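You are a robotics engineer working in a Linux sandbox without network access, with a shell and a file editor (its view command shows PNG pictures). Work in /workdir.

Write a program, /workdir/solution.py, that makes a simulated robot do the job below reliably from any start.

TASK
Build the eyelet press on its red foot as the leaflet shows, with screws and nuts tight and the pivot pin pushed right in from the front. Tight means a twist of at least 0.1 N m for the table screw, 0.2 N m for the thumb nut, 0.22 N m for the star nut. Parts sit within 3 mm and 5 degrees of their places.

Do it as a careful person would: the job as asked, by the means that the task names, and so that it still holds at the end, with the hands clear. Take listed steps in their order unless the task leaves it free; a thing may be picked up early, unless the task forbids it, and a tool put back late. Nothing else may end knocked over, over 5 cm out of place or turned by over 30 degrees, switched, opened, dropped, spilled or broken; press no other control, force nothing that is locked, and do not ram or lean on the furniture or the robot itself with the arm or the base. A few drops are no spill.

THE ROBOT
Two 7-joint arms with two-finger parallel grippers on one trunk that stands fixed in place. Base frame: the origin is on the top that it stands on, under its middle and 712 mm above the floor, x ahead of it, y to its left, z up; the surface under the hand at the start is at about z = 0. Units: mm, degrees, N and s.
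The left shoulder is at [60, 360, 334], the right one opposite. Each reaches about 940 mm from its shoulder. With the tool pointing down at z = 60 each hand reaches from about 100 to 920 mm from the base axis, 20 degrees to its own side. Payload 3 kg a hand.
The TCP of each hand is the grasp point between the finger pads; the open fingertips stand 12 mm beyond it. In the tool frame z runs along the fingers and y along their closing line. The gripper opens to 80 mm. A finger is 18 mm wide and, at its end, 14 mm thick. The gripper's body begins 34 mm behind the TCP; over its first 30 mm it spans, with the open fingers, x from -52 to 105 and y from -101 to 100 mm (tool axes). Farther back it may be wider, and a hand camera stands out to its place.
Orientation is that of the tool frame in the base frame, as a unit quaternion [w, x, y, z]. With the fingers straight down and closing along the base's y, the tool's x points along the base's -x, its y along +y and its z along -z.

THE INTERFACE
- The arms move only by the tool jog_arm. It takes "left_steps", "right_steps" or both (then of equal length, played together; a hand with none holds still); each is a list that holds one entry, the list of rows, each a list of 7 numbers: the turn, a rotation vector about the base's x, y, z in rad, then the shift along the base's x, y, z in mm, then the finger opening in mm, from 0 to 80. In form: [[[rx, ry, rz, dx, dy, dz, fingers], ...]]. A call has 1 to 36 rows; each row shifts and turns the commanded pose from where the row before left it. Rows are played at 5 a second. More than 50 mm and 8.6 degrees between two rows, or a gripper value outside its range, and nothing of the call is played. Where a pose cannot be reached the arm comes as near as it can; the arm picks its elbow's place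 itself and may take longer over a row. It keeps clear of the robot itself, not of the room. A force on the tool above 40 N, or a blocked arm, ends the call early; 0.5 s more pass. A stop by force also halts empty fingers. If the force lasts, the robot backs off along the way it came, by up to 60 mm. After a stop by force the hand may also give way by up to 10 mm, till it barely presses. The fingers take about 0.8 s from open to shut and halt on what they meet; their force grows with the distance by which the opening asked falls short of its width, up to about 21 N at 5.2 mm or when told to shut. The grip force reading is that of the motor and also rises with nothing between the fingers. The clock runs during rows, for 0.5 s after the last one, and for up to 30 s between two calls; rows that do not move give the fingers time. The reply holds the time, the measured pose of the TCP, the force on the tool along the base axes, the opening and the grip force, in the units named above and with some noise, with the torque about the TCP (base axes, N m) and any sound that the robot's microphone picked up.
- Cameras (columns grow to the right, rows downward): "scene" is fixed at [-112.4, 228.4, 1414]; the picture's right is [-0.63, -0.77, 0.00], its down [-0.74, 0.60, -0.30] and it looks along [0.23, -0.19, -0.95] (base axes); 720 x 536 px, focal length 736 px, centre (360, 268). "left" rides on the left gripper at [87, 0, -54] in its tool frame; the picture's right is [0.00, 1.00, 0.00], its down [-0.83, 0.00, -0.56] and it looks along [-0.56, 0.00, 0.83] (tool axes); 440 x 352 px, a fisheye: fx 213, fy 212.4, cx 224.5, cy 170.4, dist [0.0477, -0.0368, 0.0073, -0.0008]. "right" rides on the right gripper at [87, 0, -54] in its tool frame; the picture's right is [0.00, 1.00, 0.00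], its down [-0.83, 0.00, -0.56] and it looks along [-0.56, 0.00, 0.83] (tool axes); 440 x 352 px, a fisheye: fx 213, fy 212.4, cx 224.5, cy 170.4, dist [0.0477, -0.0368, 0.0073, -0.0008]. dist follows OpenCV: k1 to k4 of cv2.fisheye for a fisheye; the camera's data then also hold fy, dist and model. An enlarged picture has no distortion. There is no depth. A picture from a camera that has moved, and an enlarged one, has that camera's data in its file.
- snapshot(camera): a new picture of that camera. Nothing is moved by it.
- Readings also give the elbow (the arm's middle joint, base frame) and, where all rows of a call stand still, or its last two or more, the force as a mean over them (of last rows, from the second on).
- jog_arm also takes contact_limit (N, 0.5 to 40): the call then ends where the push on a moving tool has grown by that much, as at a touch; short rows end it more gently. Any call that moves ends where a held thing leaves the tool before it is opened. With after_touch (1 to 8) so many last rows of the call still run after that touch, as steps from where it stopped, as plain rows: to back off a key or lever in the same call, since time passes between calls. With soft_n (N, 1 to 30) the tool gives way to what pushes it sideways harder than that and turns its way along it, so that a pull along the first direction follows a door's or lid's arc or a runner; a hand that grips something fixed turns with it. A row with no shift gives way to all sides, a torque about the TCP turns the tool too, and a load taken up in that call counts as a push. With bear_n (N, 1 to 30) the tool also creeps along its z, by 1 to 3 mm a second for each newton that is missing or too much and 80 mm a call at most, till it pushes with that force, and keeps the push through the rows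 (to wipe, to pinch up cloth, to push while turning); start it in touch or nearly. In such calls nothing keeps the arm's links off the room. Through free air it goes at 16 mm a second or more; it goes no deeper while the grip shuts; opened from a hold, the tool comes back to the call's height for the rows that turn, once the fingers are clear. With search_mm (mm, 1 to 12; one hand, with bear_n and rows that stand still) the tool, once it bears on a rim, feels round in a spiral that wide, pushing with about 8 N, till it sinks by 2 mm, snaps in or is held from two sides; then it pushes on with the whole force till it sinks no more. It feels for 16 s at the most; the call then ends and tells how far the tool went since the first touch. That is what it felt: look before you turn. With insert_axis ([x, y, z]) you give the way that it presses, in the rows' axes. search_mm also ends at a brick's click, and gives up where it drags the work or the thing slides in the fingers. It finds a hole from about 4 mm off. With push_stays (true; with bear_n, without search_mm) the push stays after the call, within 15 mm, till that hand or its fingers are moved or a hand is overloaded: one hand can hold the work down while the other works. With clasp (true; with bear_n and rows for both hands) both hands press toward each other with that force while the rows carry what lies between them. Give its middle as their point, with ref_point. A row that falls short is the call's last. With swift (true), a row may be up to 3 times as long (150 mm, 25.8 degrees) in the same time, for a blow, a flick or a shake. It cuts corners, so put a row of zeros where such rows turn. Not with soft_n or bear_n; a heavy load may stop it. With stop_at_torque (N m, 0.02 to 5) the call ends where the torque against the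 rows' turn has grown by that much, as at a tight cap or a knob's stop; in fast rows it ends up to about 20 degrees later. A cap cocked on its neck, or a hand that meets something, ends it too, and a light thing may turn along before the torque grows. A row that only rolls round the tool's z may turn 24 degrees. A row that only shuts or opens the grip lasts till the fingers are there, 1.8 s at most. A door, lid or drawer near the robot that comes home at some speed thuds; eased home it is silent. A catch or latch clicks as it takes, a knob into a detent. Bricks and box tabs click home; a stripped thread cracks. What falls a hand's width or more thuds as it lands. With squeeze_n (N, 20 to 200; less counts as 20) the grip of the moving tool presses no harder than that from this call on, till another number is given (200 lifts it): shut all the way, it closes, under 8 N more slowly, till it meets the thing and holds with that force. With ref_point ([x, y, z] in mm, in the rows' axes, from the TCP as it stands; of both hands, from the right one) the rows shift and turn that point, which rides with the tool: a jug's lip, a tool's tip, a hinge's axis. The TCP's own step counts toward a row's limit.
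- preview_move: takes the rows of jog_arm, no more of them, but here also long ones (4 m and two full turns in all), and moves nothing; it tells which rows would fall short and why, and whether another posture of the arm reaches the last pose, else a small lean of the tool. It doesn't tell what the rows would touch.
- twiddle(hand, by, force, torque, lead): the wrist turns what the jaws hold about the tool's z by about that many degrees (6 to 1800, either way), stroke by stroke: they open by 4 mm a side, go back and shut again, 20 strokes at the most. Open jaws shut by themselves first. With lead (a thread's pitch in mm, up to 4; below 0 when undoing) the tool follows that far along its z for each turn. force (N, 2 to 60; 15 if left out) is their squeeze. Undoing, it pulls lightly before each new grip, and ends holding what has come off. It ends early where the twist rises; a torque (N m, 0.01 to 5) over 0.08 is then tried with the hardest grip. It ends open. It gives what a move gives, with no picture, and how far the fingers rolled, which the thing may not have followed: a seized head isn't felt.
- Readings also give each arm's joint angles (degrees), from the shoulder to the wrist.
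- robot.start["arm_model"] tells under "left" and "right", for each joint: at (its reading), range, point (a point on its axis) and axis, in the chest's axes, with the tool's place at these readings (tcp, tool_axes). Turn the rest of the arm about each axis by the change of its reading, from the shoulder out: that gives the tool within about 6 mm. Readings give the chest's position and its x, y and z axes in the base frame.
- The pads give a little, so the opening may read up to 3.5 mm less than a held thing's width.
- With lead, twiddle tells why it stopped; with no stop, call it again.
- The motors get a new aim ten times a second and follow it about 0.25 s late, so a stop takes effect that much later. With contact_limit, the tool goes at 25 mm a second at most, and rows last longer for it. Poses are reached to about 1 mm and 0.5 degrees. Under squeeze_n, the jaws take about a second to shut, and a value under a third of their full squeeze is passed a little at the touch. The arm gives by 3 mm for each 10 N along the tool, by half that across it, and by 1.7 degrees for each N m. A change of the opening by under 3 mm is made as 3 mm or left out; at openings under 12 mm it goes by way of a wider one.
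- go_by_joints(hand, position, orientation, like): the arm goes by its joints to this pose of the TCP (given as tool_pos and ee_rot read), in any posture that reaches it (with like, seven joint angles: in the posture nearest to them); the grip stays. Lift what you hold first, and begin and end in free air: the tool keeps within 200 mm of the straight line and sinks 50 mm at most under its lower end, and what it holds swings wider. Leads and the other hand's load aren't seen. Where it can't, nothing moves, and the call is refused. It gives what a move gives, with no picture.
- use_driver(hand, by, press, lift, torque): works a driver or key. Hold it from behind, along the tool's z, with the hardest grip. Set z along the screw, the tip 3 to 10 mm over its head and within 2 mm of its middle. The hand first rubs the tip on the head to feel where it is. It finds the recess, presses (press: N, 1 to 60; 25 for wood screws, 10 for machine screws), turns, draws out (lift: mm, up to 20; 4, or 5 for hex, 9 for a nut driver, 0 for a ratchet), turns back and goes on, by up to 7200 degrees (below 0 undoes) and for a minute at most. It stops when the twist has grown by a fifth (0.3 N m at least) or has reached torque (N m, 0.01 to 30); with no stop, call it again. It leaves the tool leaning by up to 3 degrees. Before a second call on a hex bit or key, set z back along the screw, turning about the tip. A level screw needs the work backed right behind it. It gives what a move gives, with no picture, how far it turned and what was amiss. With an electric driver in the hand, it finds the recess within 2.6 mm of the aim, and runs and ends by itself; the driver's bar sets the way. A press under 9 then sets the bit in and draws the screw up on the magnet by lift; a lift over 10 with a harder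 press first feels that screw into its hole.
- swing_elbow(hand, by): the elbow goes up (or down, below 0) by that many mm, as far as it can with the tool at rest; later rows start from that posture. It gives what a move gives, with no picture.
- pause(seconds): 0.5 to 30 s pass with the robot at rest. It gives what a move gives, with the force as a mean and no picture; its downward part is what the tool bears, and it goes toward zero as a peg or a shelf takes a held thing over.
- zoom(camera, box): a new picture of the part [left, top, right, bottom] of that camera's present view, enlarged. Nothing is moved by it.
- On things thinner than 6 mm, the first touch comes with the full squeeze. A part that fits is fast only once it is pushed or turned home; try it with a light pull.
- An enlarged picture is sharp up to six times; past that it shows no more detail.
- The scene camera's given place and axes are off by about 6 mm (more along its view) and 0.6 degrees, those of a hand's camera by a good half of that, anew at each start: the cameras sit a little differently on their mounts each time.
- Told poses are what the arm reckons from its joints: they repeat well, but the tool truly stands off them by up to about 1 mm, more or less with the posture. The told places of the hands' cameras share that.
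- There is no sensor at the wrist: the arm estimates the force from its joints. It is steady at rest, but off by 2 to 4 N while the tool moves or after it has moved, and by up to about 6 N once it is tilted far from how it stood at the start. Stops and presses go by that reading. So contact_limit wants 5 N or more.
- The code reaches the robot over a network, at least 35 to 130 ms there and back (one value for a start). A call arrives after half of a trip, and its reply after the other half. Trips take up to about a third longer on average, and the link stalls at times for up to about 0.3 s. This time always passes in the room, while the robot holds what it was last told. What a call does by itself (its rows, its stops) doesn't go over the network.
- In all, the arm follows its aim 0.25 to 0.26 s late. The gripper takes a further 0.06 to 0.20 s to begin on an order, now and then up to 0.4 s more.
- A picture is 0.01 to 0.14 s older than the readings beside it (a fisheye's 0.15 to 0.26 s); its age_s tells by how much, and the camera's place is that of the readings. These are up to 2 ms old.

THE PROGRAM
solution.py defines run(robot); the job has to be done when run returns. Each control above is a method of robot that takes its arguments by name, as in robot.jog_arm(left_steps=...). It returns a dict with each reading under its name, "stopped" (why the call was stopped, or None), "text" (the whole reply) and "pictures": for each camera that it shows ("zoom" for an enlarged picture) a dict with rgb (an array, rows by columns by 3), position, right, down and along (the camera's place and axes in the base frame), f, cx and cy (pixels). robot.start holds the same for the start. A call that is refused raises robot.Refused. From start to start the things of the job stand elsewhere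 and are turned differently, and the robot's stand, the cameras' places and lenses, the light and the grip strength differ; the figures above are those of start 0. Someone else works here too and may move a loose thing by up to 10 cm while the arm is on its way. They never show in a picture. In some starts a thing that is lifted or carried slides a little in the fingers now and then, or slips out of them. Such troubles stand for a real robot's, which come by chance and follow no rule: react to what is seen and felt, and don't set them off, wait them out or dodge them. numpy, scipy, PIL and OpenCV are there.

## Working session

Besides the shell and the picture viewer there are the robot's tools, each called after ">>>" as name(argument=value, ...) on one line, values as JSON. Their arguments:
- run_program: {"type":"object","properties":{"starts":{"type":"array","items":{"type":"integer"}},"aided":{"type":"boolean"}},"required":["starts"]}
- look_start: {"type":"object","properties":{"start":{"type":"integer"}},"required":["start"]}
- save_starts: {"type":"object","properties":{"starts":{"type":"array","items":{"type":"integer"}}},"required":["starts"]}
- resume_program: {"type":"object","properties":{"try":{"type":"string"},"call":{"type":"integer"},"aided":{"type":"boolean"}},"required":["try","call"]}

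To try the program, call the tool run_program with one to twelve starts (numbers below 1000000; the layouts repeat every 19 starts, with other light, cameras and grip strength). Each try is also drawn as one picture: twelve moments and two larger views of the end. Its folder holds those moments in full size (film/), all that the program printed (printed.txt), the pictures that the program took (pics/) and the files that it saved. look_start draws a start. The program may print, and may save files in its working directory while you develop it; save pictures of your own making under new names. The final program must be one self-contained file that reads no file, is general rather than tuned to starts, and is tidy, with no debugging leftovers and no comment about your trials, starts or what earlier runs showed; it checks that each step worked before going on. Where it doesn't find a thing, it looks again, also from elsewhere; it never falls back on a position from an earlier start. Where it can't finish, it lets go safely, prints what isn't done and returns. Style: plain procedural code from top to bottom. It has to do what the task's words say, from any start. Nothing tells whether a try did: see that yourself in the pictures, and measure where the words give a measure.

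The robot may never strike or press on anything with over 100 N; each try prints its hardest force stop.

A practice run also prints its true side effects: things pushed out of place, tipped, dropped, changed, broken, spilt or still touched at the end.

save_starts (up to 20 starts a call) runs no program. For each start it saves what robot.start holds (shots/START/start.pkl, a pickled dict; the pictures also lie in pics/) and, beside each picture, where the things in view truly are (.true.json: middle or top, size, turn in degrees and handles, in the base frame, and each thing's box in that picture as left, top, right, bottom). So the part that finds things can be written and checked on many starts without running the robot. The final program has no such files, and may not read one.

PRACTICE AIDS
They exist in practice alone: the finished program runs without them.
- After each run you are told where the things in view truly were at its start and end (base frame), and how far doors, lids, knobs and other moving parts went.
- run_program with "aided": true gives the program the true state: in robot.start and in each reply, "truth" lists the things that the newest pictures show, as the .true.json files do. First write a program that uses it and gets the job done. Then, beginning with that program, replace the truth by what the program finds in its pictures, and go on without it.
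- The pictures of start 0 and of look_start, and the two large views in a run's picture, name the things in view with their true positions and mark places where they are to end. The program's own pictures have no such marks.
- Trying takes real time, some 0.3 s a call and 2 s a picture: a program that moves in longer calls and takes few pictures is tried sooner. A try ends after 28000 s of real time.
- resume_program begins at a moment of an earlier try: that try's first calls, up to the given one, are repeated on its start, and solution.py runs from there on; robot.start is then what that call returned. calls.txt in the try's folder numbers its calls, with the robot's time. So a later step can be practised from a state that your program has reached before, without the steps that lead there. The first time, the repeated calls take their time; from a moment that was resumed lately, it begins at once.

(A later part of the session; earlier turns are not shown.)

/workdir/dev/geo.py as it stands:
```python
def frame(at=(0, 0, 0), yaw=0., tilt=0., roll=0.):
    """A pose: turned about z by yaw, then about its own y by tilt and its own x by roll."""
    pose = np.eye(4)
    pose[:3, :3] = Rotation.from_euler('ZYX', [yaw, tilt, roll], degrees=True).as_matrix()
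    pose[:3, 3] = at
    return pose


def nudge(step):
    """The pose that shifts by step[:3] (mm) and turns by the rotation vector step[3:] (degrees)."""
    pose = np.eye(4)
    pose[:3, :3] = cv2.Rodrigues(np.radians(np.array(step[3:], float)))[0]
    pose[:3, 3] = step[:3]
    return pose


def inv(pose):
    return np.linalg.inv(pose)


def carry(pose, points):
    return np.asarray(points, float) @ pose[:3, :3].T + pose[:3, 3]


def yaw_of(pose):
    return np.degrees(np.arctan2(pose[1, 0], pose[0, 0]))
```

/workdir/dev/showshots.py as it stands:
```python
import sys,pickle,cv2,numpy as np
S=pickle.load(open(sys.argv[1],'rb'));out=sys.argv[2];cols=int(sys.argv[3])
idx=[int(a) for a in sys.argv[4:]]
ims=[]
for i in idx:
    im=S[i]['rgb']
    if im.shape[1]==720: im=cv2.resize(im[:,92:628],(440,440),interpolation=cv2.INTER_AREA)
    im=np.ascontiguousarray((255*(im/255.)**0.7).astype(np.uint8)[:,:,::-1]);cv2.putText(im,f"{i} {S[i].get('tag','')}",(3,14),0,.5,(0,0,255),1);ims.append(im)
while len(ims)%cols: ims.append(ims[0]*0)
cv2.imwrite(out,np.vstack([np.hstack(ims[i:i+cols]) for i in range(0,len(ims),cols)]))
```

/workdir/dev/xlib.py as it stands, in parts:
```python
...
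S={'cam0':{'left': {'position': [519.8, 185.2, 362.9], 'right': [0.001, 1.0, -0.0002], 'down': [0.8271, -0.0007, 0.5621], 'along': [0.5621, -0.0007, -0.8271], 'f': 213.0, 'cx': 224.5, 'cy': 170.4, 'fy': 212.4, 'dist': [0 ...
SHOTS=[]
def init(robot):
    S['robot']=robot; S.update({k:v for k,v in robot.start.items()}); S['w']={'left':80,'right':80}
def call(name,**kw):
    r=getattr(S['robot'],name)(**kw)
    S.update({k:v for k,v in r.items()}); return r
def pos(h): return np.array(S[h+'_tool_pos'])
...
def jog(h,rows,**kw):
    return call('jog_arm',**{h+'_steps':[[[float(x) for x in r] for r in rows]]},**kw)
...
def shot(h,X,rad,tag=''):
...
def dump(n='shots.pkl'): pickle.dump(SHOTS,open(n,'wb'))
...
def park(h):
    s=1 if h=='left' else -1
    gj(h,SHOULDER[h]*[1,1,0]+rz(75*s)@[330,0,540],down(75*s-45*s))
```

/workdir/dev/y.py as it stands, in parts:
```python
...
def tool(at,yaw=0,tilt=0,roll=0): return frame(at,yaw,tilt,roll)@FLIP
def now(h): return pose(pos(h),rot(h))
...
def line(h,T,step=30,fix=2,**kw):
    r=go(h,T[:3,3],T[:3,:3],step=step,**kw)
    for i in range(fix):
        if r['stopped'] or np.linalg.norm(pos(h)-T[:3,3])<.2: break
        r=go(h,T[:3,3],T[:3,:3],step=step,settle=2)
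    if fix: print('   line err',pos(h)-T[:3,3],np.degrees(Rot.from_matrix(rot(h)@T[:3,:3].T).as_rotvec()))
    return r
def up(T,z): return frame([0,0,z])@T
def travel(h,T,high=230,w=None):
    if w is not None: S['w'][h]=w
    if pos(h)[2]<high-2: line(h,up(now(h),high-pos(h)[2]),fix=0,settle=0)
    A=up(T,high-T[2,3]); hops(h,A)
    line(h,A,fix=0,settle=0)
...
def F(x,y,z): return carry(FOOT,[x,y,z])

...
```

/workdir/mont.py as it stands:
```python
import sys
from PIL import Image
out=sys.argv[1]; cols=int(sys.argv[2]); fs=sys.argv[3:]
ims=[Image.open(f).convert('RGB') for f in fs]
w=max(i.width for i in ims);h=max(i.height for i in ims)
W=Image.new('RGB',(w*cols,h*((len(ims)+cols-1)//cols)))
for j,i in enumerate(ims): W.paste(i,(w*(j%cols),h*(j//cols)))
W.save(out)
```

```bash
cd /workdir && cat runs/013_start0/printed.txt | cut -c1-260 | head -90; python dev/showshots.py runs/013_start0/shots.pkl tmp/a.png 4 0 1 2 3 4 5 6 7
```

```text
gj left [145.41 678.76 540.  ] [144.4 678.8 539.8] like [-70.76 -38.83  -2.68 123.87  -1.69  94.93 -43.  ] got [-68.0, -39.0, -4.6, 123.9, -2.8, 95.0, -41.7] sim 3.1 real 1.6 None []
POST
gj right [ 333.66 -152.27  230.  ] [ 333.4 -152.3  229.8] like [ 37.01 -27.53   0.21 162.9    0.14  44.62  37.  ] got [35.8, -27.6, 1.5, 163.0, 0.9, 44.5, 36.5] sim 2.4 real 1.4 None []
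     e [ 0.74 -0.73  0.2 ] [-0.11  0.11  0.01]
     e [ 0.04 -0.03  0.4 ] [-0.11  0.11  0.01]
     e [-0.06 -0.43 -0.8 ] [ 0.34 -0.23 -0.1 ]
     e [ 0.74  0.67 -0.1 ] [-0.11  0.11  0.01]
     e [-0.06 -0.33 -0.1 ] [-0.11  0.11  0.01]
     e [-0.06 -0.33 -0.1 ] [-0.11  0.11  0.01]
     e [-0.96  0.37  1.  ]
go right [ 333.66 -152.27   85.  ] -> [ 333.7 -151.7   88.1] stopped in row 3 (right hand): the force on the tool passed its limit at 118 N (the readings are from after the stop); the commanded pose is now the measured one []
     e [0.04 0.57 3.1 ] [-0.11  0.11  0.01]
     e [0.34 0.77 2.9 ] [-0.    0.11  0.01]
     e [0.44 0.77 2.9 ] [ 0.   -0.11  0.01]
     e [0.54 0.77 2.9 ] [ 0.   -0.23  0.01]
     e [0.54 0.77 2.9 ] [ 0.   -0.34  0.01]
     e [0.54 0.87 2.9 ] [ 0.   -0.11  0.01]
     e [0.54 0.77 2.9 ]
x+ [ 334.2 -151.5   87.9]
x+ [ 334.5 -151.5   88.1]
x+ [ 334.5 -151.5   88.1]
x+ [ 334.5 -151.5   88.1]
x+ [ 334.5 -151.5   88.1]
x+ [ 334.5 -151.5   88.1]
x- [ 334.5 -151.5   88.1]
x- [ 334.5 -151.5   88.1]
x- [ 334.5 -151.5   88.1]
x- [ 334.5 -151.5   88.1]
x- [ 334.5 -151.5   88.1]
x- [ 334.5 -151.5   88.1]
x- [ 334.5 -151.5   88.1]
x- [ 334.5 -151.5   88.1]
go right [ 333.66 -152.27   93.  ] -> [ 333.4 -152.6   88. ] None []
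go right [ 333.66 -152.27   93.  ] -> [ 331.9 -154.    88.9] None []
   line err [-0.06 -0.33  0.2 ] [-0.23  0.23  0.13]
   clock 42.3 pos [ 333.7 -151.9   93.1] F [-0.9, 3.5, -1.2] Tq [0.17, 0.24, 0.24] w 19.9 21.0 | right joints allow a turn about the tool's z of: [80.0, -240.0] / stops so far: 1, the hardest at 118 N
[-0.7, 6.5, -4.1] [ 333.7 -151.9   93.1] 19.9 None
[-0.9, 9.5, -8.4] [ 333.7 -151.9   93.1] 19.9 None
[0.1, 10.1, -10.9] [ 333.7 -151.9   93.2] 19.9 None
[0.7, 10.7, -13.9] [ 333.7 -151.9   93.2] 19.9 None
[4.1, 9.8, -18.7] [ 333.7 -151.9   93.2] 19.9 None
[5.0, 10.6, -22.0] [ 333.7 -151.9   93.3] 19.9 None
[4.2, 8.9, -23.9] [ 333.7 -151.9   93.3] 19.9 None
[3.6, 11.2, -28.2] [ 333.7 -151.9   93.4] 19.9 None
[4.9, 11.6, -31.2] [ 333.6 -151.9   93.4] 19.9 None
[6.6, 11.3, -32.9] [ 333.6 -151.9   93.4] 19.9 None
[-0.8, 2.8, -0.8] [ 333.6 -151.9   93.4] 19.9 stopped in row 1 (right hand): the force on the tool passed its limit at 40 N (the readings are from after the stop); the commanded pose is now the measured one
   clock 52.6 pos [ 333.6 -151.9   93.4] F [-0.6, 0.8, -1.5] Tq [-0.3, 0.07, 0.19] w 40.1 0.1 | right joints allow a turn about the tool's z of: [80.0, -240.0] / stops so far: 2, the hardest at 118 N
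TABLE
gj refused right [209.76 265.81 230.  ] it found no way there; nothing moved
go right [209.76 265.81 230.  ] -> [265.1  81.4 229.4] None []
go right [209.76 265.81  28.5 ] -> [265.4  81.2 230.1] None []
go right [209.76 265.81  13.5 ] -> [265.4  81.2 230.2] None []
go right [209.76 265.81  13.5 ] -> [265.4  81.2 230.1] None []
go right [209.76 265.81  13.5 ] -> [265.4  81.2 230.1] None []
   line err [  55.64 -184.61  216.6 ] [ 0.49  0.04 75.42]
   clock 65.1 pos [265.4  81.1 230.1] F [-0.2, -0.6, -1.3] Tq [-0.08, 0.02, 0.24] w 0.0 16.1 | right joints allow a turn about the tool's z of: [0.0, -360.0] / stops so far: 2, the hardest at 118 N
gj right [296.31  11.84 388.77] [296.5  11.7 388. ] like [ 14.75 -34.66  36.5  139.87  28.09  60.22  39.8 ] got [15.5, -34.3, 35.9, 140.0, 27.7, 59.9, 40.2] sim 2.7 real 1.4 None [('stops so far', '2, the hardest at 118 N')]
gj right [333.46 -35.27 230.  ] [333.3 -35.5 229.9] like [ 54.99 -12.32  -5.19 149.05  -1.62  43.24 -39.  ] got [53.1, -12.2, -3.3, 148.9, -0.7, 43.5, -40.0] sim 2.6 real 1.5 None [('stops so far', '2, the hardest at 118 N')]
     e [ 0.34  0.07 -0.3 ] [-0.24 -0.08  0.06]
     e [ 0.34  0.07 -0.3 ] [-0.24 -0.08  0.06]
     e [ 0.44 -0.13 -0.4 ] [0.08 0.24 0.06]
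     e [0.04 1.07 0.8 ] [ 0.16 -0.32  0.06]
     e [ 0.14 -0.23 -0.1 ]
   clock 83.5 pos [333.6 -35.   32.4] F [0.0, 1.1, 2.6] Tq [-0.25, 0.0, 0.3] w 0.0 16.1 | right joints allow a turn about the tool's z of: [210.0, -220.0] / stops so far: 2, the hardest at 118 N / stopped in row 6 (right hand): the force on the tool changed by
   clock 85.3 pos [333.5 -35.   32.6] F [0.1, 0.7, 1.6] Tq [-0.26, 0.04, 0.26] w 69.6 0.1 | right joints allow a turn about the tool's z of: [210.0, -220.0] / stops so far: 2, the hardest at 118 N
SCREW
gj right [ 398.35 -258.42  230.  ] [ 397.9 -258.7  229.9] like [ 16.63 -25.51   0.09 161.3    0.05  44.21 -79.  ] got [17.1, -25.6, -0.5, 161.5, -0.3, 44.1, -78.5] sim 1.8 real 1.0 None [('stops so far', '2, the hardest at 118 N')]
   line err [-0.05 -0.18 -0.5 ] [ 0.01 -0.16  0.24]
   clock 99.4 pos [ 398.3 -258.6   34.5] F [-0.1, 0.3, 0.3] Tq [-0.26, 0.0, 0.17] w 10.1 21.0 | right joints allow a turn about the tool's z of: [250.0, -180.0] / stops so far: 2, the hardest at 118 N
gj right [333.41  -7.27 230.  ] [333.   -6.5 229.5] like [ 45.38  -8.69   6.9  145.13   1.51  43.5  -39.  ] got [44.1, -8.6, 8.3, 145.1, 1.7, 43.5, -39.2] sim 1.7 real 1.9 None [('stops so far', '2, the hardest at 118 N')]
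     e [ 0.49 -0.03 -0.  ] [ 0.   -0.16  0.3 ]
     e [ 0.49 -0.03 -0.  ] [ 0.   -0.16  0.3 ]
     e [-0.91 -0.13 -0.  ] [ 0.   -0.16 -0.26]
     e [-0.11  0.17 -0.1 ]
   clock 116.8 pos [333.5  -7.   43.4] F [0.7, 0.3, 2.5] Tq [-0.22, 0.08, 0.3] w 10.1 21.0 | right joints allow a turn about the tool's z of: [200.0, -220.0] / stops so far: 2, the hardest at 118 N / stopped in row 16 (right hand): the force on the tool change
   clock 118.3 pos [333.5  -7.   43.3] F [0.6, 0.9, 2.2] Tq [-0.24, 0.12, 0.26] w 24.0 0.0 | right joints allow a turn about the tool's z of: [200.0, -220.0] / stops so far: 2, the hardest at 118 N
SCREW
gj right [ 402.62 -301.41  230.  ] [ 402.6 -301.5  229.8] like [ 11.56 -26.7   -2.03 162.24  -1.3   44.45   5.  ] got [11.6, -26.6, -2.1, 162.2, -1.2, 44.4, 5.1] sim 1.9 real 1.0 None [('stops so far', '2, the hardest at 118 N')]
go right [ 402.62 -301.41   50.  ] -> [ 404.7 -300.9   61.3] stopped in row 8 (right hand): the force on the tool passed its limit at 60 N (the readings are from after the stop); the commanded pose is now the measured one []
go right [ 402.62 -301.41   35.  ] -> [ 405.9 -297.9   56. ] stopped in row 4 (right hand): the force on the tool passed its limit at 54 N (the readings are from after the stop); the commanded pose is now the measured one []
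   line err [ 3.28  3.51 21.  ] [-3.29 -0.85  0.07]
   clock 129.7 pos [ 405.5 -297.    56.3] F [-1.5, 1.0, -1.3] Tq [-0.11, -0.16, 0.08] w 0.0 16.4 | right joints allow a turn about the tool's z of: [160.0, -260.0] / stops so far: 4, the hardest at 118 N
gj right [333.51 -63.27 230.  ] [333.3 -62.8 229.7] like [ 53.05 -16.01  -5.9  152.73  -2.37  43.22  49.  ] got [50.9, -15.8, -3.6, 152.6, -1.9, 43.4, 48.5] sim 1.8 real 1.0 None [('stops so far', '4, the hardest at 118 N')]
go right [333.51 -63.27  70.  ] -> [334.7 -64.   87.4] stopped in row 7 (right hand): the force on the tool passed its limit at 221 N (the readings are from after the stop); the commanded pose is now the measured one []
go right [333.51 -63.27  58.  ] -> [334.7 -65.1  85. ] stopped in row 2 (right hand): the force on the tool passed its limit at 65 N (the readings are from after the stop); the commanded pose is now the measured one []
     e [ 1.19 -1.83 27.  ] [-2.18  0.23 -0.33]
     e [ 1.79 -2.83 24.1 ] [-3.9  -0.46 -0.9 ]
     e [ 2.29 -1.63 25.1 ] [-3.9  -0.46 -1.25]
     e [ 2.19 -2.33 24.8 ]
```

View /workdir/tmp/a.png

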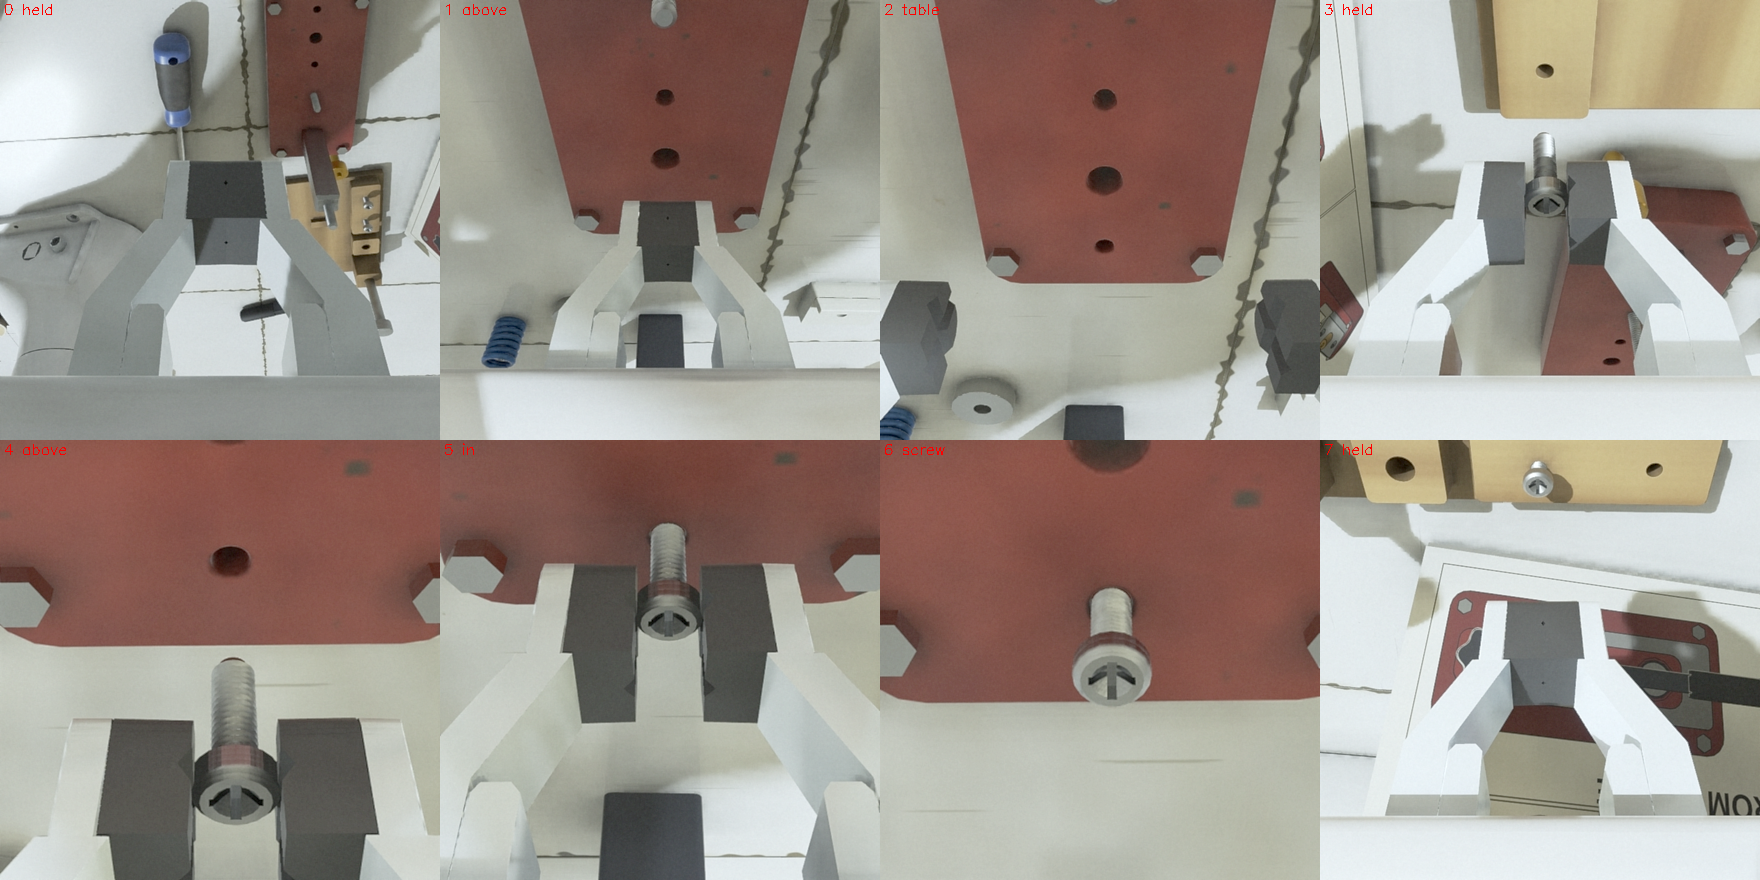

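```bash
cd /workdir
python - <<'E'
from PIL import Image,ImageDraw
W=Image.new('RGB',(480*4,357*5))
for i in range(19):
    im=Image.open(f'shots/{i}/pics/000_scene.png').convert('RGB').resize((480,357),Image.LANCZOS);ImageDraw.Draw(im).text((4,4),str(i),fill=(255,0,0));W.paste(im,(480*(i%4),357*(i//4)))
W.save('tmp/a.png')
E
```

```text
(no output)
```

View /workdir/tmp/a.png

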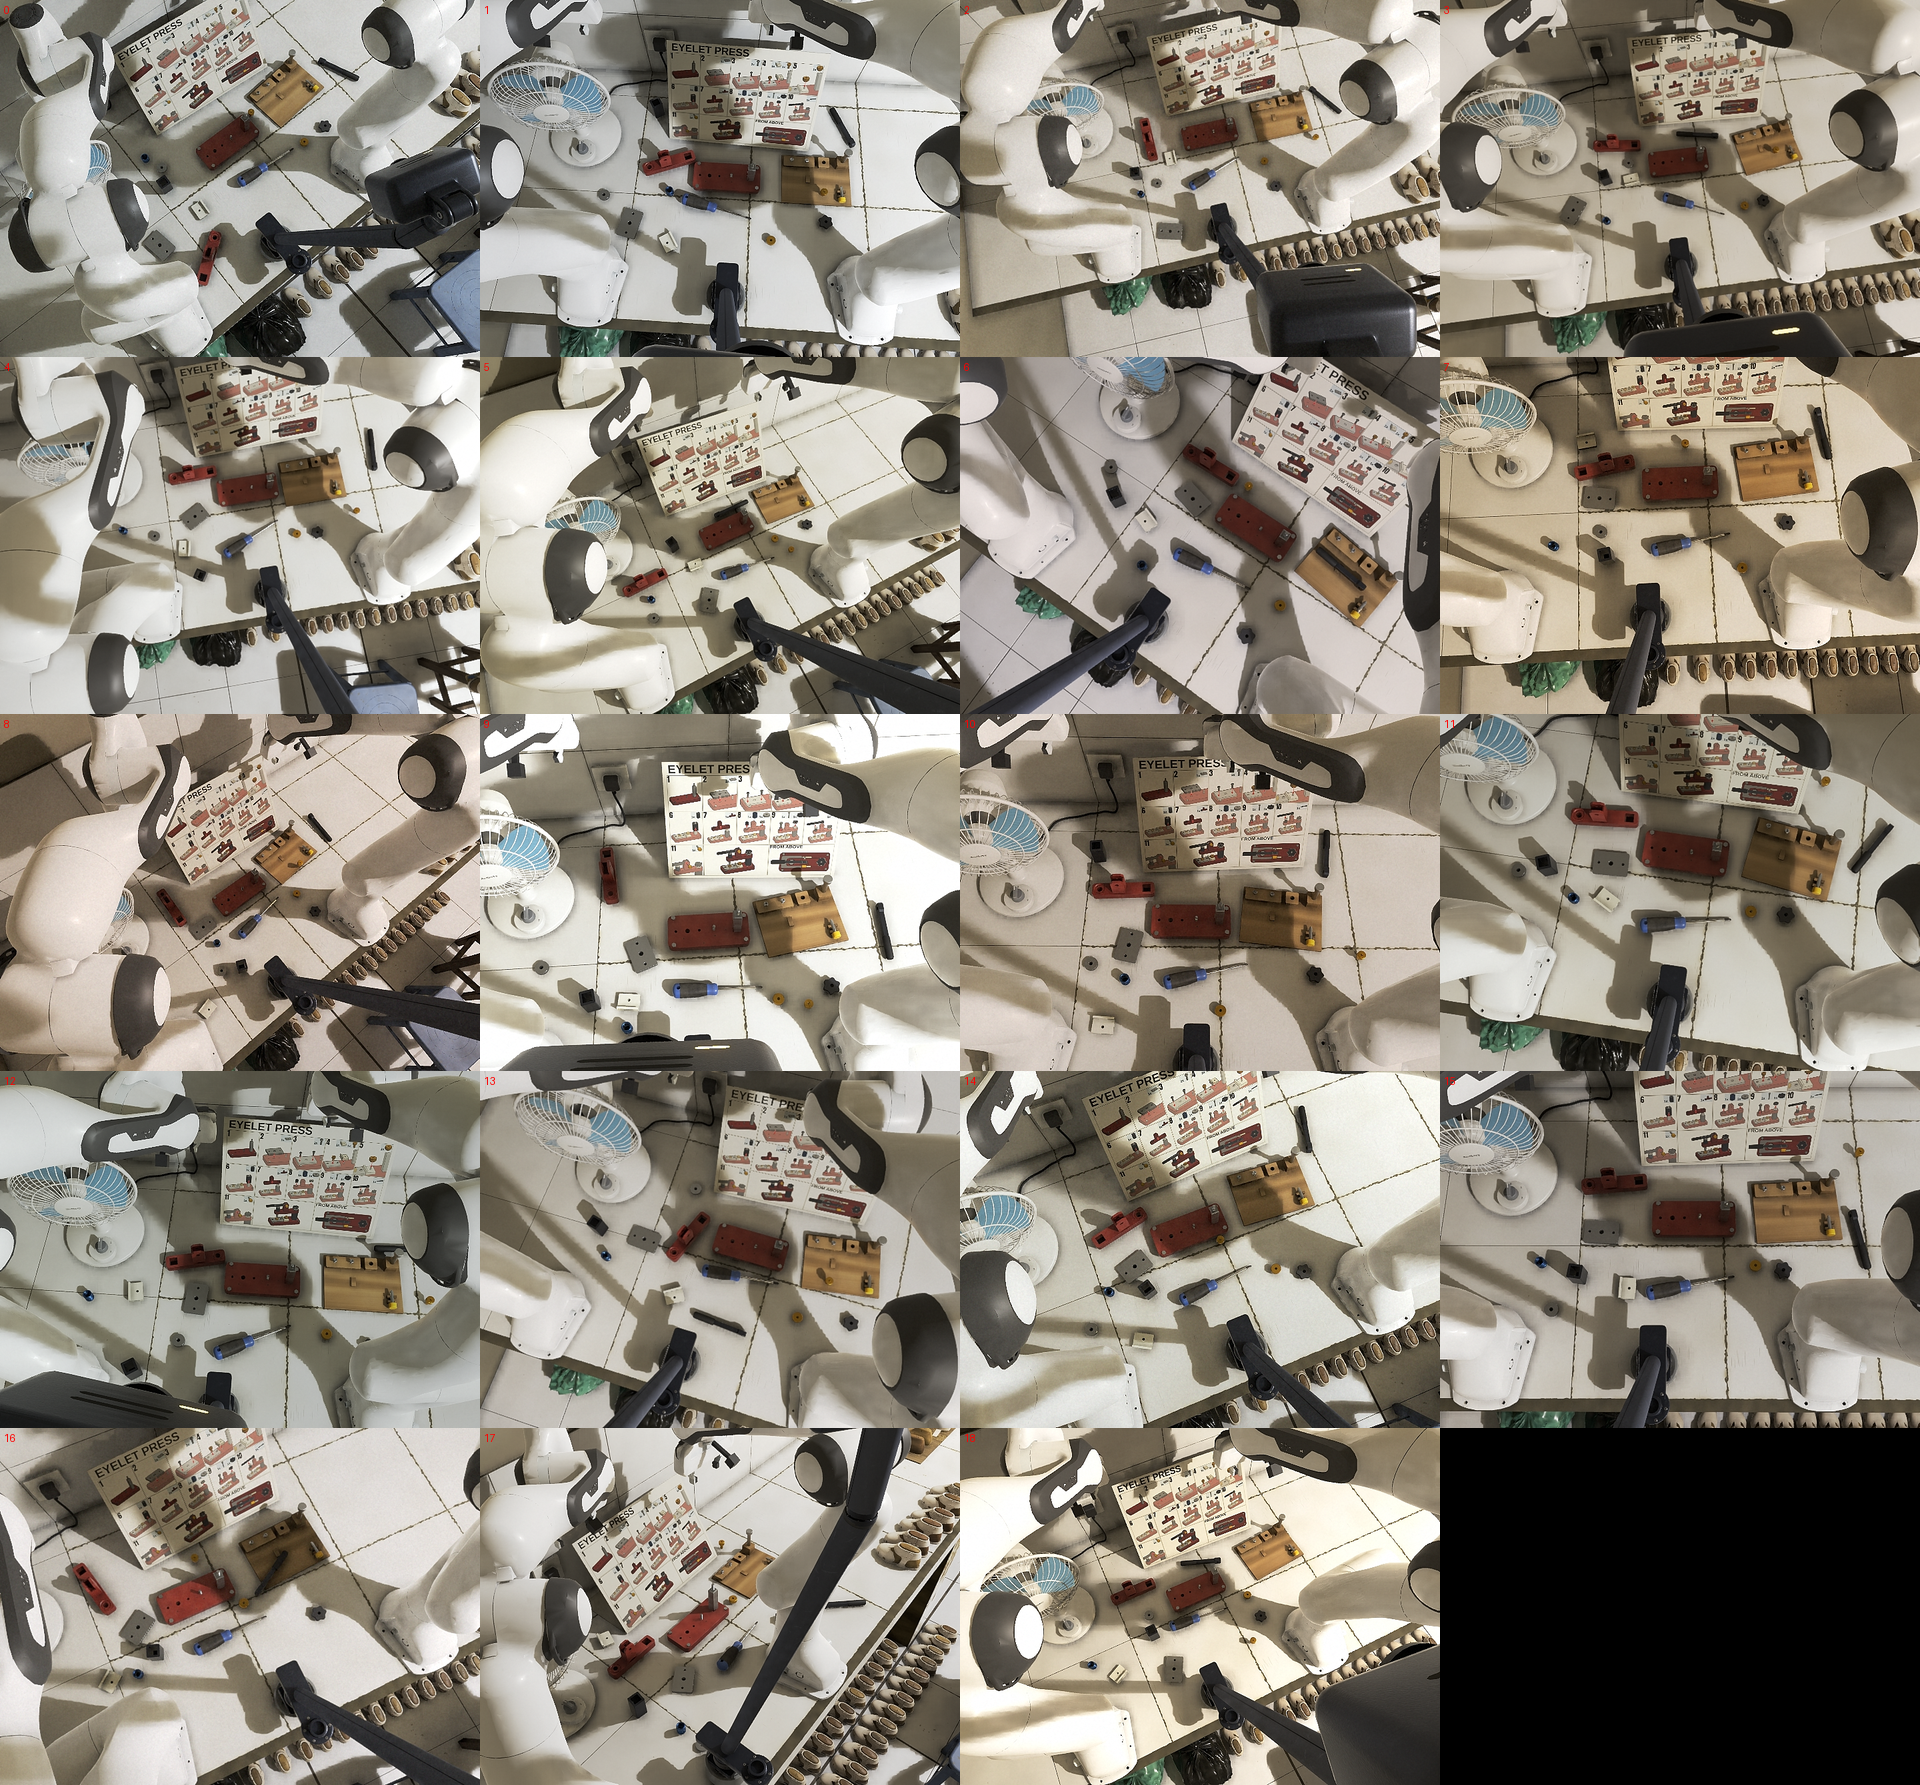

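```bash
cd /workdir && cat > dev/e6.py <<'E'
def run(robot):
    init(robot); h='right'
    for a in ('left','right'): line(a,up(now(a),500-pos(a)[2]),fix=0,settle=0)
    park('left')
    P=F(117,0,121.2)
    travel(h,tool(P,0),w=0)
    for x,y in [(0,60),(0,85),(0,100),(0,105),(0,110),(22,60),(26,60),(30,60),(34,0),(40,0),(46,0),(52,0),(58,0),(64,0),(70,0),(76,0),(84,0),(92,0),(100,0),(106,0),(112,0),(118,0),
                (50,10),(50,16),(50,22),(50,-16),(87,18),(87,24),(87,30),(87,-24),(-34,0),(-42,0),(-50,0),(-56,0),(-62,0),(-42,18),(-42,24),(-42,30),(-42,-24),(-28,60),(-23,60)]:
        T=tool([P[0]+x,P[1]-y,100],0)
        line(h,T,fix=0,settle=1,step=20)
        r=jog(h,[[0,0,0,0,0,-2,0]]*32,contact_limit=6)
        q=carry(inv(now(h)),P); print((x,y),'stud top in tool',q,'F',S[h+'_ft_force'],'touch' if r['stopped'] else 'FREE')
        line(h,up(now(h),100-pos(h)[2]),fix=0,settle=0)
E
cat dev/xlib.py dev/kin.py dev/geo.py dev/y.py dev/e6.py > solution.py
```

```text
(no output)
```

>>> run_program(starts=[0])

```text
start 0: the program ran to its end; ended at 285 s after 128 calls; force stops 12, the hardest at 91 N; side effects: none; picture: runs/014_start0/film.png
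truly, at the start (base frame, mm): press table middle [210.0, 265.0, 4.0], turned 10.0 degrees; eyelet anvil middle [362.0, -200.0, 17.0], turned 131.0 degrees; edge guide middle [218.0, 109.0, 9.0], turned 87.0 degrees; spacer tube middle [340.0, 147.0, 30.0], turned 178.0 degrees; press arm middle [91.0, 177.0, 39.0], turned 126.0 degrees; clamp collar middle [397.0, 121.0, 4.0], turned -113.0 degrees; return spring middle [450.0, 143.0, 13.0], turned 111.0 degrees; press ram middle [413.0, -403.0, 52.0], turned -84.0 degrees; press lever middle [306.0, -518.0, 11.0], turned 23.0 degrees; pivot pin middle [317.0, -410.0, 20.0], turned -84.0 degrees; table screw middle [399.0, -258.0, 19.0], turned -84.0 degrees; table screw middle [403.0, -301.0, 19.0], turned -84.0 degrees; thumb nut middle [187.0, -267.0, 8.0], turned -87.0 degrees; star nut middle [186.0, -352.0, 8.0], turned -65.0 degrees; desk fan plug middle [685.0, 130.0, 160.0], turned -90.0 degrees; desk fan vanes middle [414.0, 344.0, 265.0], turned to 0.0 degrees (shut 0.0, open 180.0)
truly, at the end (base frame, mm): eyelet anvil middle [362.0, -200.0, 17.0], turned 131.0 degrees; edge guide middle [218.0, 109.0, 9.0], turned 87.0 degrees; spacer tube middle [340.0, 147.0, 30.0], turned 178.0 degrees; press arm middle [91.0, 177.0, 39.0], turned 126.0 degrees; clamp collar middle [397.0, 121.0, 4.0], turned -113.0 degrees; return spring middle [450.0, 143.0, 13.0], turned 111.0 degrees; press ram middle [413.0, -403.0, 52.0], turned -84.0 degrees; press lever middle [306.0, -518.0, 11.0], turned 23.0 degrees; pivot pin middle [317.0, -410.0, 20.0], turned -84.0 degrees; table screw middle [399.0, -258.0, 19.0], turned -84.0 degrees; table screw middle [403.0, -301.0, 19.0], turned -84.0 degrees; thumb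 nut middle [187.0, -267.0, 8.0], turned -87.0 degrees; star nut middle [186.0, -352.0, 8.0], turned -65.0 degrees; cross screwdriver middle [202.0, -129.0, 15.0], turned -94.0 degrees; parts holder middle [354.0, -336.0, 18.0], turned -84.0 degrees; leaflet middle [571.0, -147.0, 133.0], turned -94.0 degrees
truly, parts that move: desk fan vanes turns from 0 (shut) to 180 (open) degrees: 0 at the start, 0 to 0 on the way, 0 at the end
 now the measured one []
(-50, 0) stud top in tool [ 19.07  -8.4  -32.92] F [-0.5, 2.4, 0.0] touch
go right [ 277.66 -152.27  100.  ] -> [ 352.4 -144.9  100. ] stopped in row 2 (right hand): the force on the tool passed its limit at 48 N (the readings are from after the stop); the commanded pose is now the measured one []
(-56, 0) stud top in tool [ 18.45  -7.28 -31.58] F [-0.3, 1.6, 0.3] touch
go right [ 271.66 -152.27  100.  ] -> [ 352.4 -145.5  100.9] stopped in row 2 (right hand): the force on the tool passed its limit at 54 N (the readings are from after the stop); the commanded pose is now the measured one []
(-62, 0) stud top in tool [ 18.26  -5.72 -27.79] F [0.8, 0.9, 0.0] touch
go right [ 291.66 -170.27  100.  ] -> [ 352.4 -146.9  101.2] stopped in row 2 (right hand): the force on the tool passed its limit at 51 N (the readings are from after the stop); the commanded pose is now the measured one []
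(-42, 18) stud top in tool [ 18.05  -4.4  -28.03] F [-1.5, 1.1, -0.7] touch
go right [ 291.66 -176.27  100.  ] -> [ 352.4 -147.9   99.4] stopped in row 2 (right hand): the force on the tool passed its limit at 40 N (the readings are from after the stop); the commanded pose is now the measured one []
(-42, 24) stud top in tool [ 17.95  -4.08 -29.14] F [-0.3, 2.3, -1.1] touch
go right [ 291.66 -182.27  100.  ] -> [ 352.3 -149.2  100.4] stopped in row 2 (right hand): the force on the tool passed its limit at 44 N (the readings are from after the stop); the commanded pose is now the measured one []
(-42, 30) stud top in tool [ 17.94  -2.55 -31.16] F [0.0, 2.4, -0.6] touch
go right [ 291.66 -128.27  100.  ] -> [ 352.3 -149.4  100.3] stopped in row 2 (right hand): the force on the tool passed its limit at 59 N (the readings are from after the stop); the commanded pose is now the measured one []
(-42, -24) stud top in tool [ 17.67  -2.68 -28.85] F [-0.6, 1.4, -0.1] touch
go right [ 305.66 -212.27  100.  ] -> [ 352.4 -155.5  101.9] stopped in row 2 (right hand): the force on the tool passed its limit at 91 N (the readings are from after the stop); the commanded pose is now the measured one []
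(-28, 60) stud top in tool [ 17.58   4.23 -24.61] F [-0.9, 1.5, 0.0] touch
go right [ 310.66 -212.27  100.  ] -> [ 352.2 -159.2  100.8] stopped in row 2 (right hand): the force on the tool passed its limit at 40 N (the readings are from after the stop); the commanded pose is now the measured one []
(-23, 60) stud top in tool [ 17.49   7.95 -25.67] F [0.7, 1.3, -0.3] touch
```

```bash
cd /workdir && grep -n "stud top" runs/014_start0/printed.txt | head -31 | cut -c1-150; python - <<'E'
import pickle
st=pickle.load(open('shots/0/start.pkl','rb'))
print([k for k in st]); print(st['arm_model'].keys() if hasattr(st['arm_model'],'keys') else type(st['arm_model']))
print(st['text'][:1500])
E
```

```text
3:(0, 60) stud top in tool [  0.74  59.86 -33.26] F [-0.4, 0.9, 0.5] touch
4:(0, 85) stud top in tool [  1.3   84.23 -33.39] F [-1.2, 0.8, 1.7] touch
5:(0, 100) stud top in tool [ -0.12  99.98 -38.1 ] F [0.0, 1.9, 0.3] touch
6:(0, 105) stud top in tool [ -0.24 105.57 -55.57] F [-0.7, 1.5, -0.2] touch
7:(0, 110) stud top in tool [  0.64 111.12 -80.93] F [-0.2, -0.4, 1.1] touch
8:(22, 60) stud top in tool [ 21.31  60.58 -40.2 ] F [0.7, 2.3, -1.1] touch
9:(26, 60) stud top in tool [ 27.13  59.58 -59.58] F [-0.3, 1.1, 1.8] touch
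10:(30, 60) stud top in tool [ 30.65  59.67 -74.66] F [-0.5, -0.4, 1.1] touch
11:(34, 0) stud top in tool [ 34.24   0.3  -84.3 ] F [-0.2, 1.3, 1.8] FREE
12:(40, 0) stud top in tool [ 40.73  -0.18 -81.96] F [0.3, 0.5, 0.9] touch
13:(46, 0) stud top in tool [ 46.63   0.93 -79.6 ] F [-1.1, 0.8, 2.1] touch
14:(52, 0) stud top in tool [ 51.99   0.64 -77.29] F [-0.5, 1.0, 2.2] touch
15:(58, 0) stud top in tool [ 57.34  -0.64 -75.3 ] F [-0.7, 1.5, 3.2] touch
16:(64, 0) stud top in tool [ 64.58   0.66 -72.47] F [-0.9, 0.9, 1.9] touch
17:(70, 0) stud top in tool [ 70.77  -0.41 -70.06] F [-0.9, 1.9, 2.0] touch
18:(76, 0) stud top in tool [ 75.89  -0.59 -59.64] F [-1.2, 1.1, 1.3] touch
19:(84, 0) stud top in tool [ 84.35   0.43 -53.36] F [0.3, 1.9, 1.3] touch
20:(92, 0) stud top in tool [ 92.04  -0.35 -48.37] F [-1.5, 2.1, 1.9] touch
21:(100, 0) stud top in tool [100.84   0.53 -51.3 ] F [-0.2, 0.9, 1.6] touch
22:(106, 0) stud top in tool [108.61  -0.83 -62.55] F [1.1, 1.7, 1.3] touch
23:(112, 0) stud top in tool [112.51  -0.56 -68.55] F [0.2, 1.3, 1.2] touch
24:(118, 0) stud top in tool [118.14   0.16 -85.  ] F [-0.3, 1.0, 1.7] FREE
25:(50, 10) stud top in tool [ 50.61  10.03 -84.7 ] F [0.0, 1.5, 2.3] FREE
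26:(50, 16) stud top in tool [ 50.64  16.13 -84.2 ] F [-1.1, 2.0, 1.7] FREE
27:(50, 22) stud top in tool [ 49.48  21.36 -84.94] F [0.2, 1.5, 1.5] FREE
28:(50, -16) stud top in tool [ 50.   -15.67 -84.9 ] F [0.2, 0.4, 2.0] FREE
29:(87, 18) stud top in tool [ 87.78  18.97 -69.19] F [-0.3, 1.2, 1.5] touch
30:(87, 24) stud top in tool [ 87.34  23.46 -85.55] F [-0.9, 1.8, 2.1] FREE
31:(87, 30) stud top in tool [ 86.71  29.68 -86.15] F [-1.2, 0.9, 1.6] FREE
32:(87, -24) stud top in tool [ 87.87 -24.61 -84.55] F [-0.1, 1.6, 2.7] FREE
34:(-34, 0) stud top in tool [ 19.35 -10.17 -35.18] F [-0.5, 1.8, 0.3] touch
['stopped', 'text', 'clock', 'left_tool_pos', 'left_ee_rot', 'left_ft_force', 'left_ft_torque', 'left_width', 'left_grip_force', 'left_joint angles', 'left_elbow', 'right_tool_pos', 'right_ee_rot', 'right_ft_force', 'right_ft_torque', 'right_width', 'right_grip_force', 'right_joint angles', 'right_elbow', 'chest position', 'chest axes', 'pictures', 'arm_model']
dict_keys(['left', 'right'])
clock: 0.0
left_tool_pos: [607.3, 185.1, 308.5]
left_ee_rot: [0.0, 0.0, 1.0, 0.0]
left_ft_force: [0.0, 0.0, 0.0]
left_ft_torque: [0.0, 0.0, 0.0]
left_width: 79.9
left_grip_force: 0.1
left_joint angles: [13.5, 5.8, 4.4, 114.8, -0.5, 59.4, 18.1]
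left_elbow: [169.0, 327.1, 640.1]
right_tool_pos: [569.2, -372.2, 341.4]
right_ee_rot: [0.0, -0.001, 1.0, 0.0]
right_ft_force: [0.0, 0.0, 0.0]
right_ft_torque: [0.0, 0.0, 0.0]
right_width: 79.9
right_grip_force: 0.0
right_joint angles: [-2.1, -6.9, 0.7, 125.1, 0.1, 61.7, -1.6]
right_elbow: [103.9, -361.0, 657.8]
chest position: [-0.1, -0.1, 333.9]
chest axes: [[1.0, 0.0, 0.0], [0.0, 1.0, 0.0], [0.0, 0.0, 1.0]]
```

```bash
cd /workdir
python - <<'E'
import pickle,json,numpy as np
for i in range(19):
    st=pickle.load(open(f'shots/{i}/start.pkl','rb'));c=st['pictures']['scene']
    import glob
    T={}
    for f in glob.glob(f'shots/{i}/pics/*.true.json'):
        for t in json.load(open(f))['things']: T.setdefault(t['name'],t)
    g=lambda n:(T[n]['centre'],T[n].get('yaw')) if n in T else None
    print(i,c['position'],round(c['f']),st['left_tool_pos'],st['right_tool_pos'],'plug',g('desk fan plug'),'fan',g('desk fan vanes'),'leaf',g('leaflet'),'drv',g('cross screwdriver'))
E
python mont.py tmp/a.png 2 shots/2/pics/000_scene.png shots/5/pics/000_scene.png shots/17/pics/000_scene.png shots/17/pics/000_left.png
```

```text
0 [-112.4  228.4 1414. ] 736 [607.3, 185.1, 308.5] [569.2, -372.2, 341.4] plug ([685.0, 130.0, 160.0], -90.0) fan ([414.0, 344.0, 265.0], None) leaf None drv None
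1 [ -82.5   15.1 1086.4] 584 [536.3, 404.4, 367.0] [568.2, -111.5, 360.5] plug None fan ([414.0, 444.0, 265.0], None) leaf None drv None
2 [ -56.    82.7 1200.9] 531 [635.3, 291.2, 337.7] [598.2, -168.7, 305.0] plug ([685.0, 180.0, 160.0], -90.0) fan None leaf ([535.0, -108.0, 133.0], -89.0) drv None
3 [ -63.3   24.5 1097.1] 529 [609.6, 309.2, 341.5] [578.5, -208.5, 312.5] plug ([685.0, 180.0, 160.0], -90.0) fan ([414.0, 394.0, 265.0], None) leaf None drv None
4 [  19.5   95.9 1134.1] 539 [422.5, 324.8, 400.5] [601.9, -2.8, 316.3] plug None fan ([414.0, 443.0, 265.0], None) leaf ([573.0, -43.0, 133.0], -88.0) drv None
5 [ -58.7  126.4 1021.9] 450 [591.6, 119.5, 359.5] [536.3, -328.8, 368.2] plug ([685.0, 130.0, 160.0], -90.0) fan ([414.0, 344.0, 265.0], None) leaf None drv None
6 [  56.6 -117.5 1067.7] 656 [554.8, 75.2, 305.3] [456.8, -337.6, 364.5] plug ([685.0, 130.0, 160.0], -90.0) fan None leaf ([579.0, -125.0, 133.0], -93.0) drv None
7 [ -13.8  -68.  1103.8] 664 [632.6, 194.9, 335.2] [546.8, -309.4, 329.6] plug ([685.0, 130.0, 160.0], -90.0) fan ([414.0, 344.0, 265.0], None) leaf None drv None
8 [ -12.3  168.7 1038.3] 462 [526.0, 45.8, 395.6] [530.6, -431.4, 298.3] plug ([685.0, 130.0, 160.0], -90.0) fan None leaf ([561.0, -178.0, 133.0], -92.0) drv None
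9 [-122.7  -20.2 1102.2] 736 [592.5, 297.6, 347.4] [494.8, -229.3, 317.7] plug ([685.0, 180.0, 160.0], -90.0) fan ([414.0, 394.0, 265.0], None) leaf None drv None
10 [ -88.9    6.9 1076.5] 688 [560.4, 348.3, 363.4] [517.2, -107.8, 365.6] plug ([685.0, 230.0, 160.0], -90.0) fan ([414.0, 443.0, 265.0], None) leaf None drv None
11 [  25.9  -27.1 1099.9] 736 [493.3, 365.1, 345.1] [556.2, -64.6, 305.0] plug None fan ([414.0, 443.0, 265.0], None) leaf ([564.0, -21.0, 133.0], -89.0) drv None
12 [-118.4  -52.1 1117.8] 688 [530.9, 139.1, 293.3] [616.6, -255.2, 299.3] plug ([685.0, 130.0, 160.0], -90.0) fan ([414.0, 344.0, 265.0], None) leaf ([582.0, -174.0, 133.0], -93.0) drv None
13 [  20.9 -106.1 1047.8] 606 [562.0, 219.8, 312.8] [540.5, -216.4, 292.0] plug ([685.0, 130.0, 160.0], -90.0) fan ([414.0, 343.0, 265.0], None) leaf None drv None
14 [  12.5  105.1 1073. ] 637 [611.2, 304.4, 310.1] [544.6, -205.0, 331.1] plug ([685.0, 230.0, 160.0], -90.0) fan ([414.0, 443.0, 265.0], None) leaf None drv None
15 [ -58.4  -56.8 1085.5] 736 [504.8, 190.1, 361.6] [554.5, -360.0, 398.2] plug ([685.0, 130.0, 160.0], -90.0) fan ([414.0, 344.0, 265.0], None) leaf None drv None
16 [   7.6  153.4 1062.8] 633 [396.2, 424.4, 401.1] [550.9, -34.1, 392.4] plug None fan ([414.0, 544.0, 265.0], None) leaf ([573.0, 9.0, 133.0], -85.0) drv None
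17 [-301.   385.9 1112.5] 736 [550.1, -102.3, 357.7] [461.0, -478.0, 373.3] plug ([685.0, -70.0, 160.0], -90.0) fan ([414.0, 143.0, 265.0], None) leaf None drv None
18 [ -79.8   91.7 1043.8] 492 [583.1, 142.8, 320.2] [435.1, -292.9, 392.2] plug ([685.0, 130.0, 160.0], -90.0) fan ([414.0, 343.0, 265.0], None) leaf None drv None
```

View /workdir/tmp/a.png

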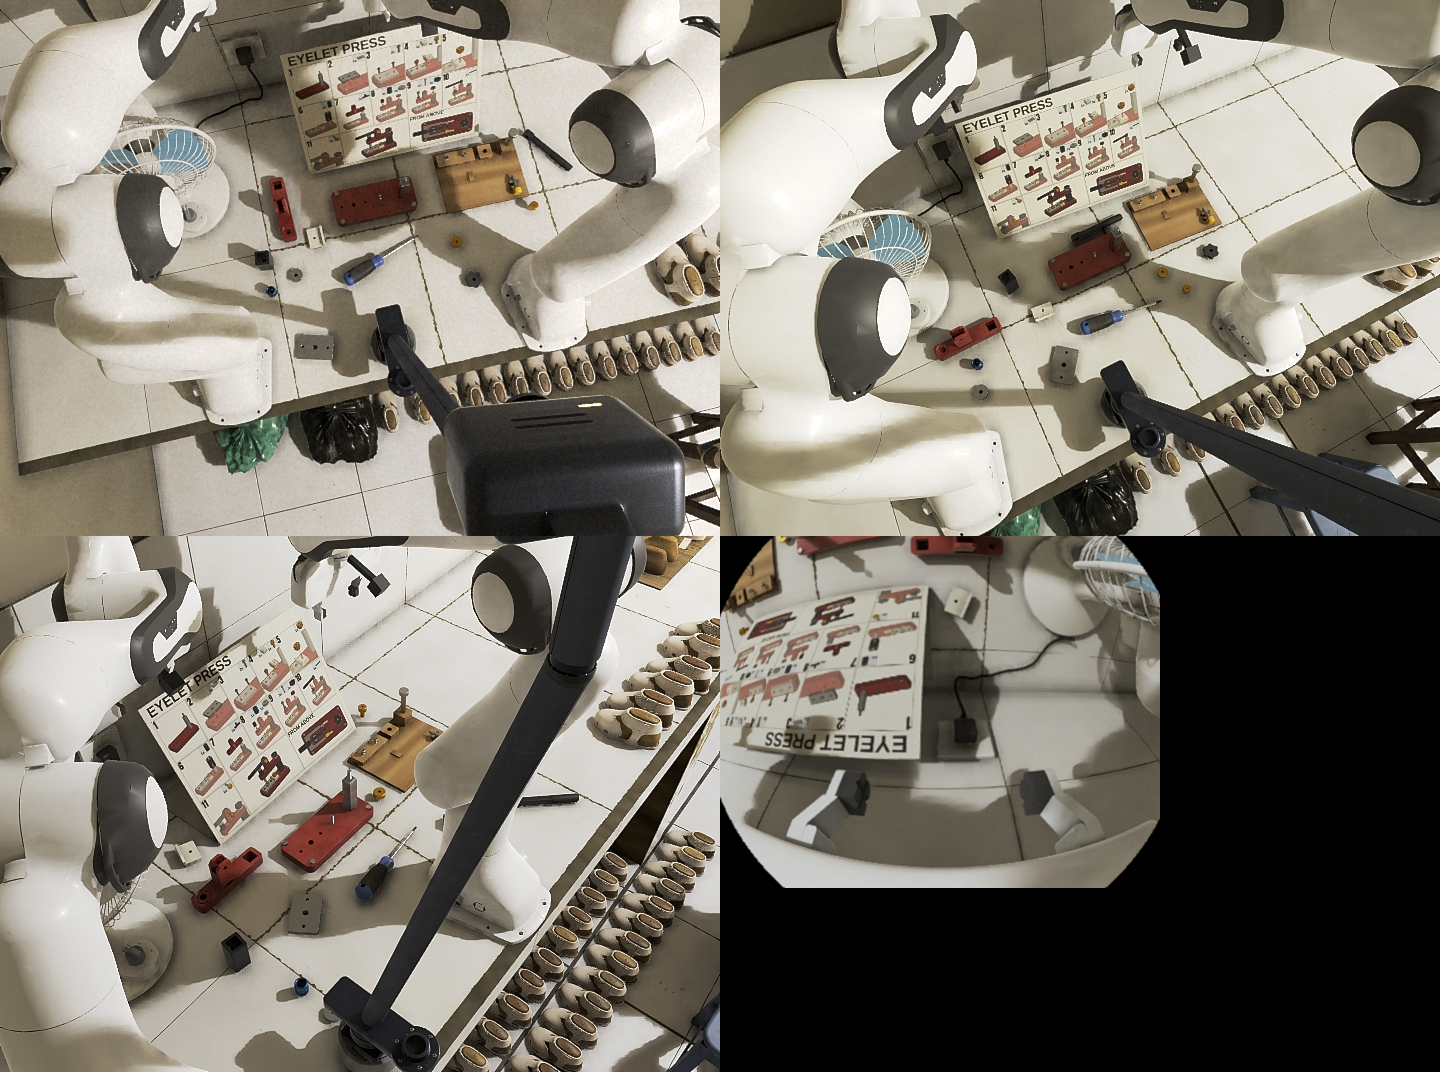

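```bash
cd /workdir && cat > dev/e7.py <<'E'
def run(robot):
    init(robot); S['cam0']=robot.start['pictures']; truth={}
    for a in ('left','right'): line(a,up(now(a),500-pos(a)[2]),fix=0,settle=0)
    park('left'); park('right'); call('pause',seconds=1)
    r=robot.snapshot(camera='scene'); full=r['pictures']['scene']; TR=[r.get('truth')]
    zoom=robot.zoom
    class Rb:
        Refused=robot.Refused; start=robot.start
        def zoom(s,**k):
            r=zoom(**k); TR.append(r.get('truth')); return r
    S['robot']=Rb()
    for x in (90,320,550):
        for y in range(-620,540,230): shot('scene',[x,y,10],190,(x,y))
    pickle.dump(dict(full=full,tiles=SHOTS,truth=TR,q={h:S[h+'_joint angles'] for h in ('left','right')}),open('shots.pkl','wb'))
E
cat dev/xlib.py dev/kin.py dev/geo.py dev/y.py dev/e7.py > solution.py
```

```text
(no output)
```

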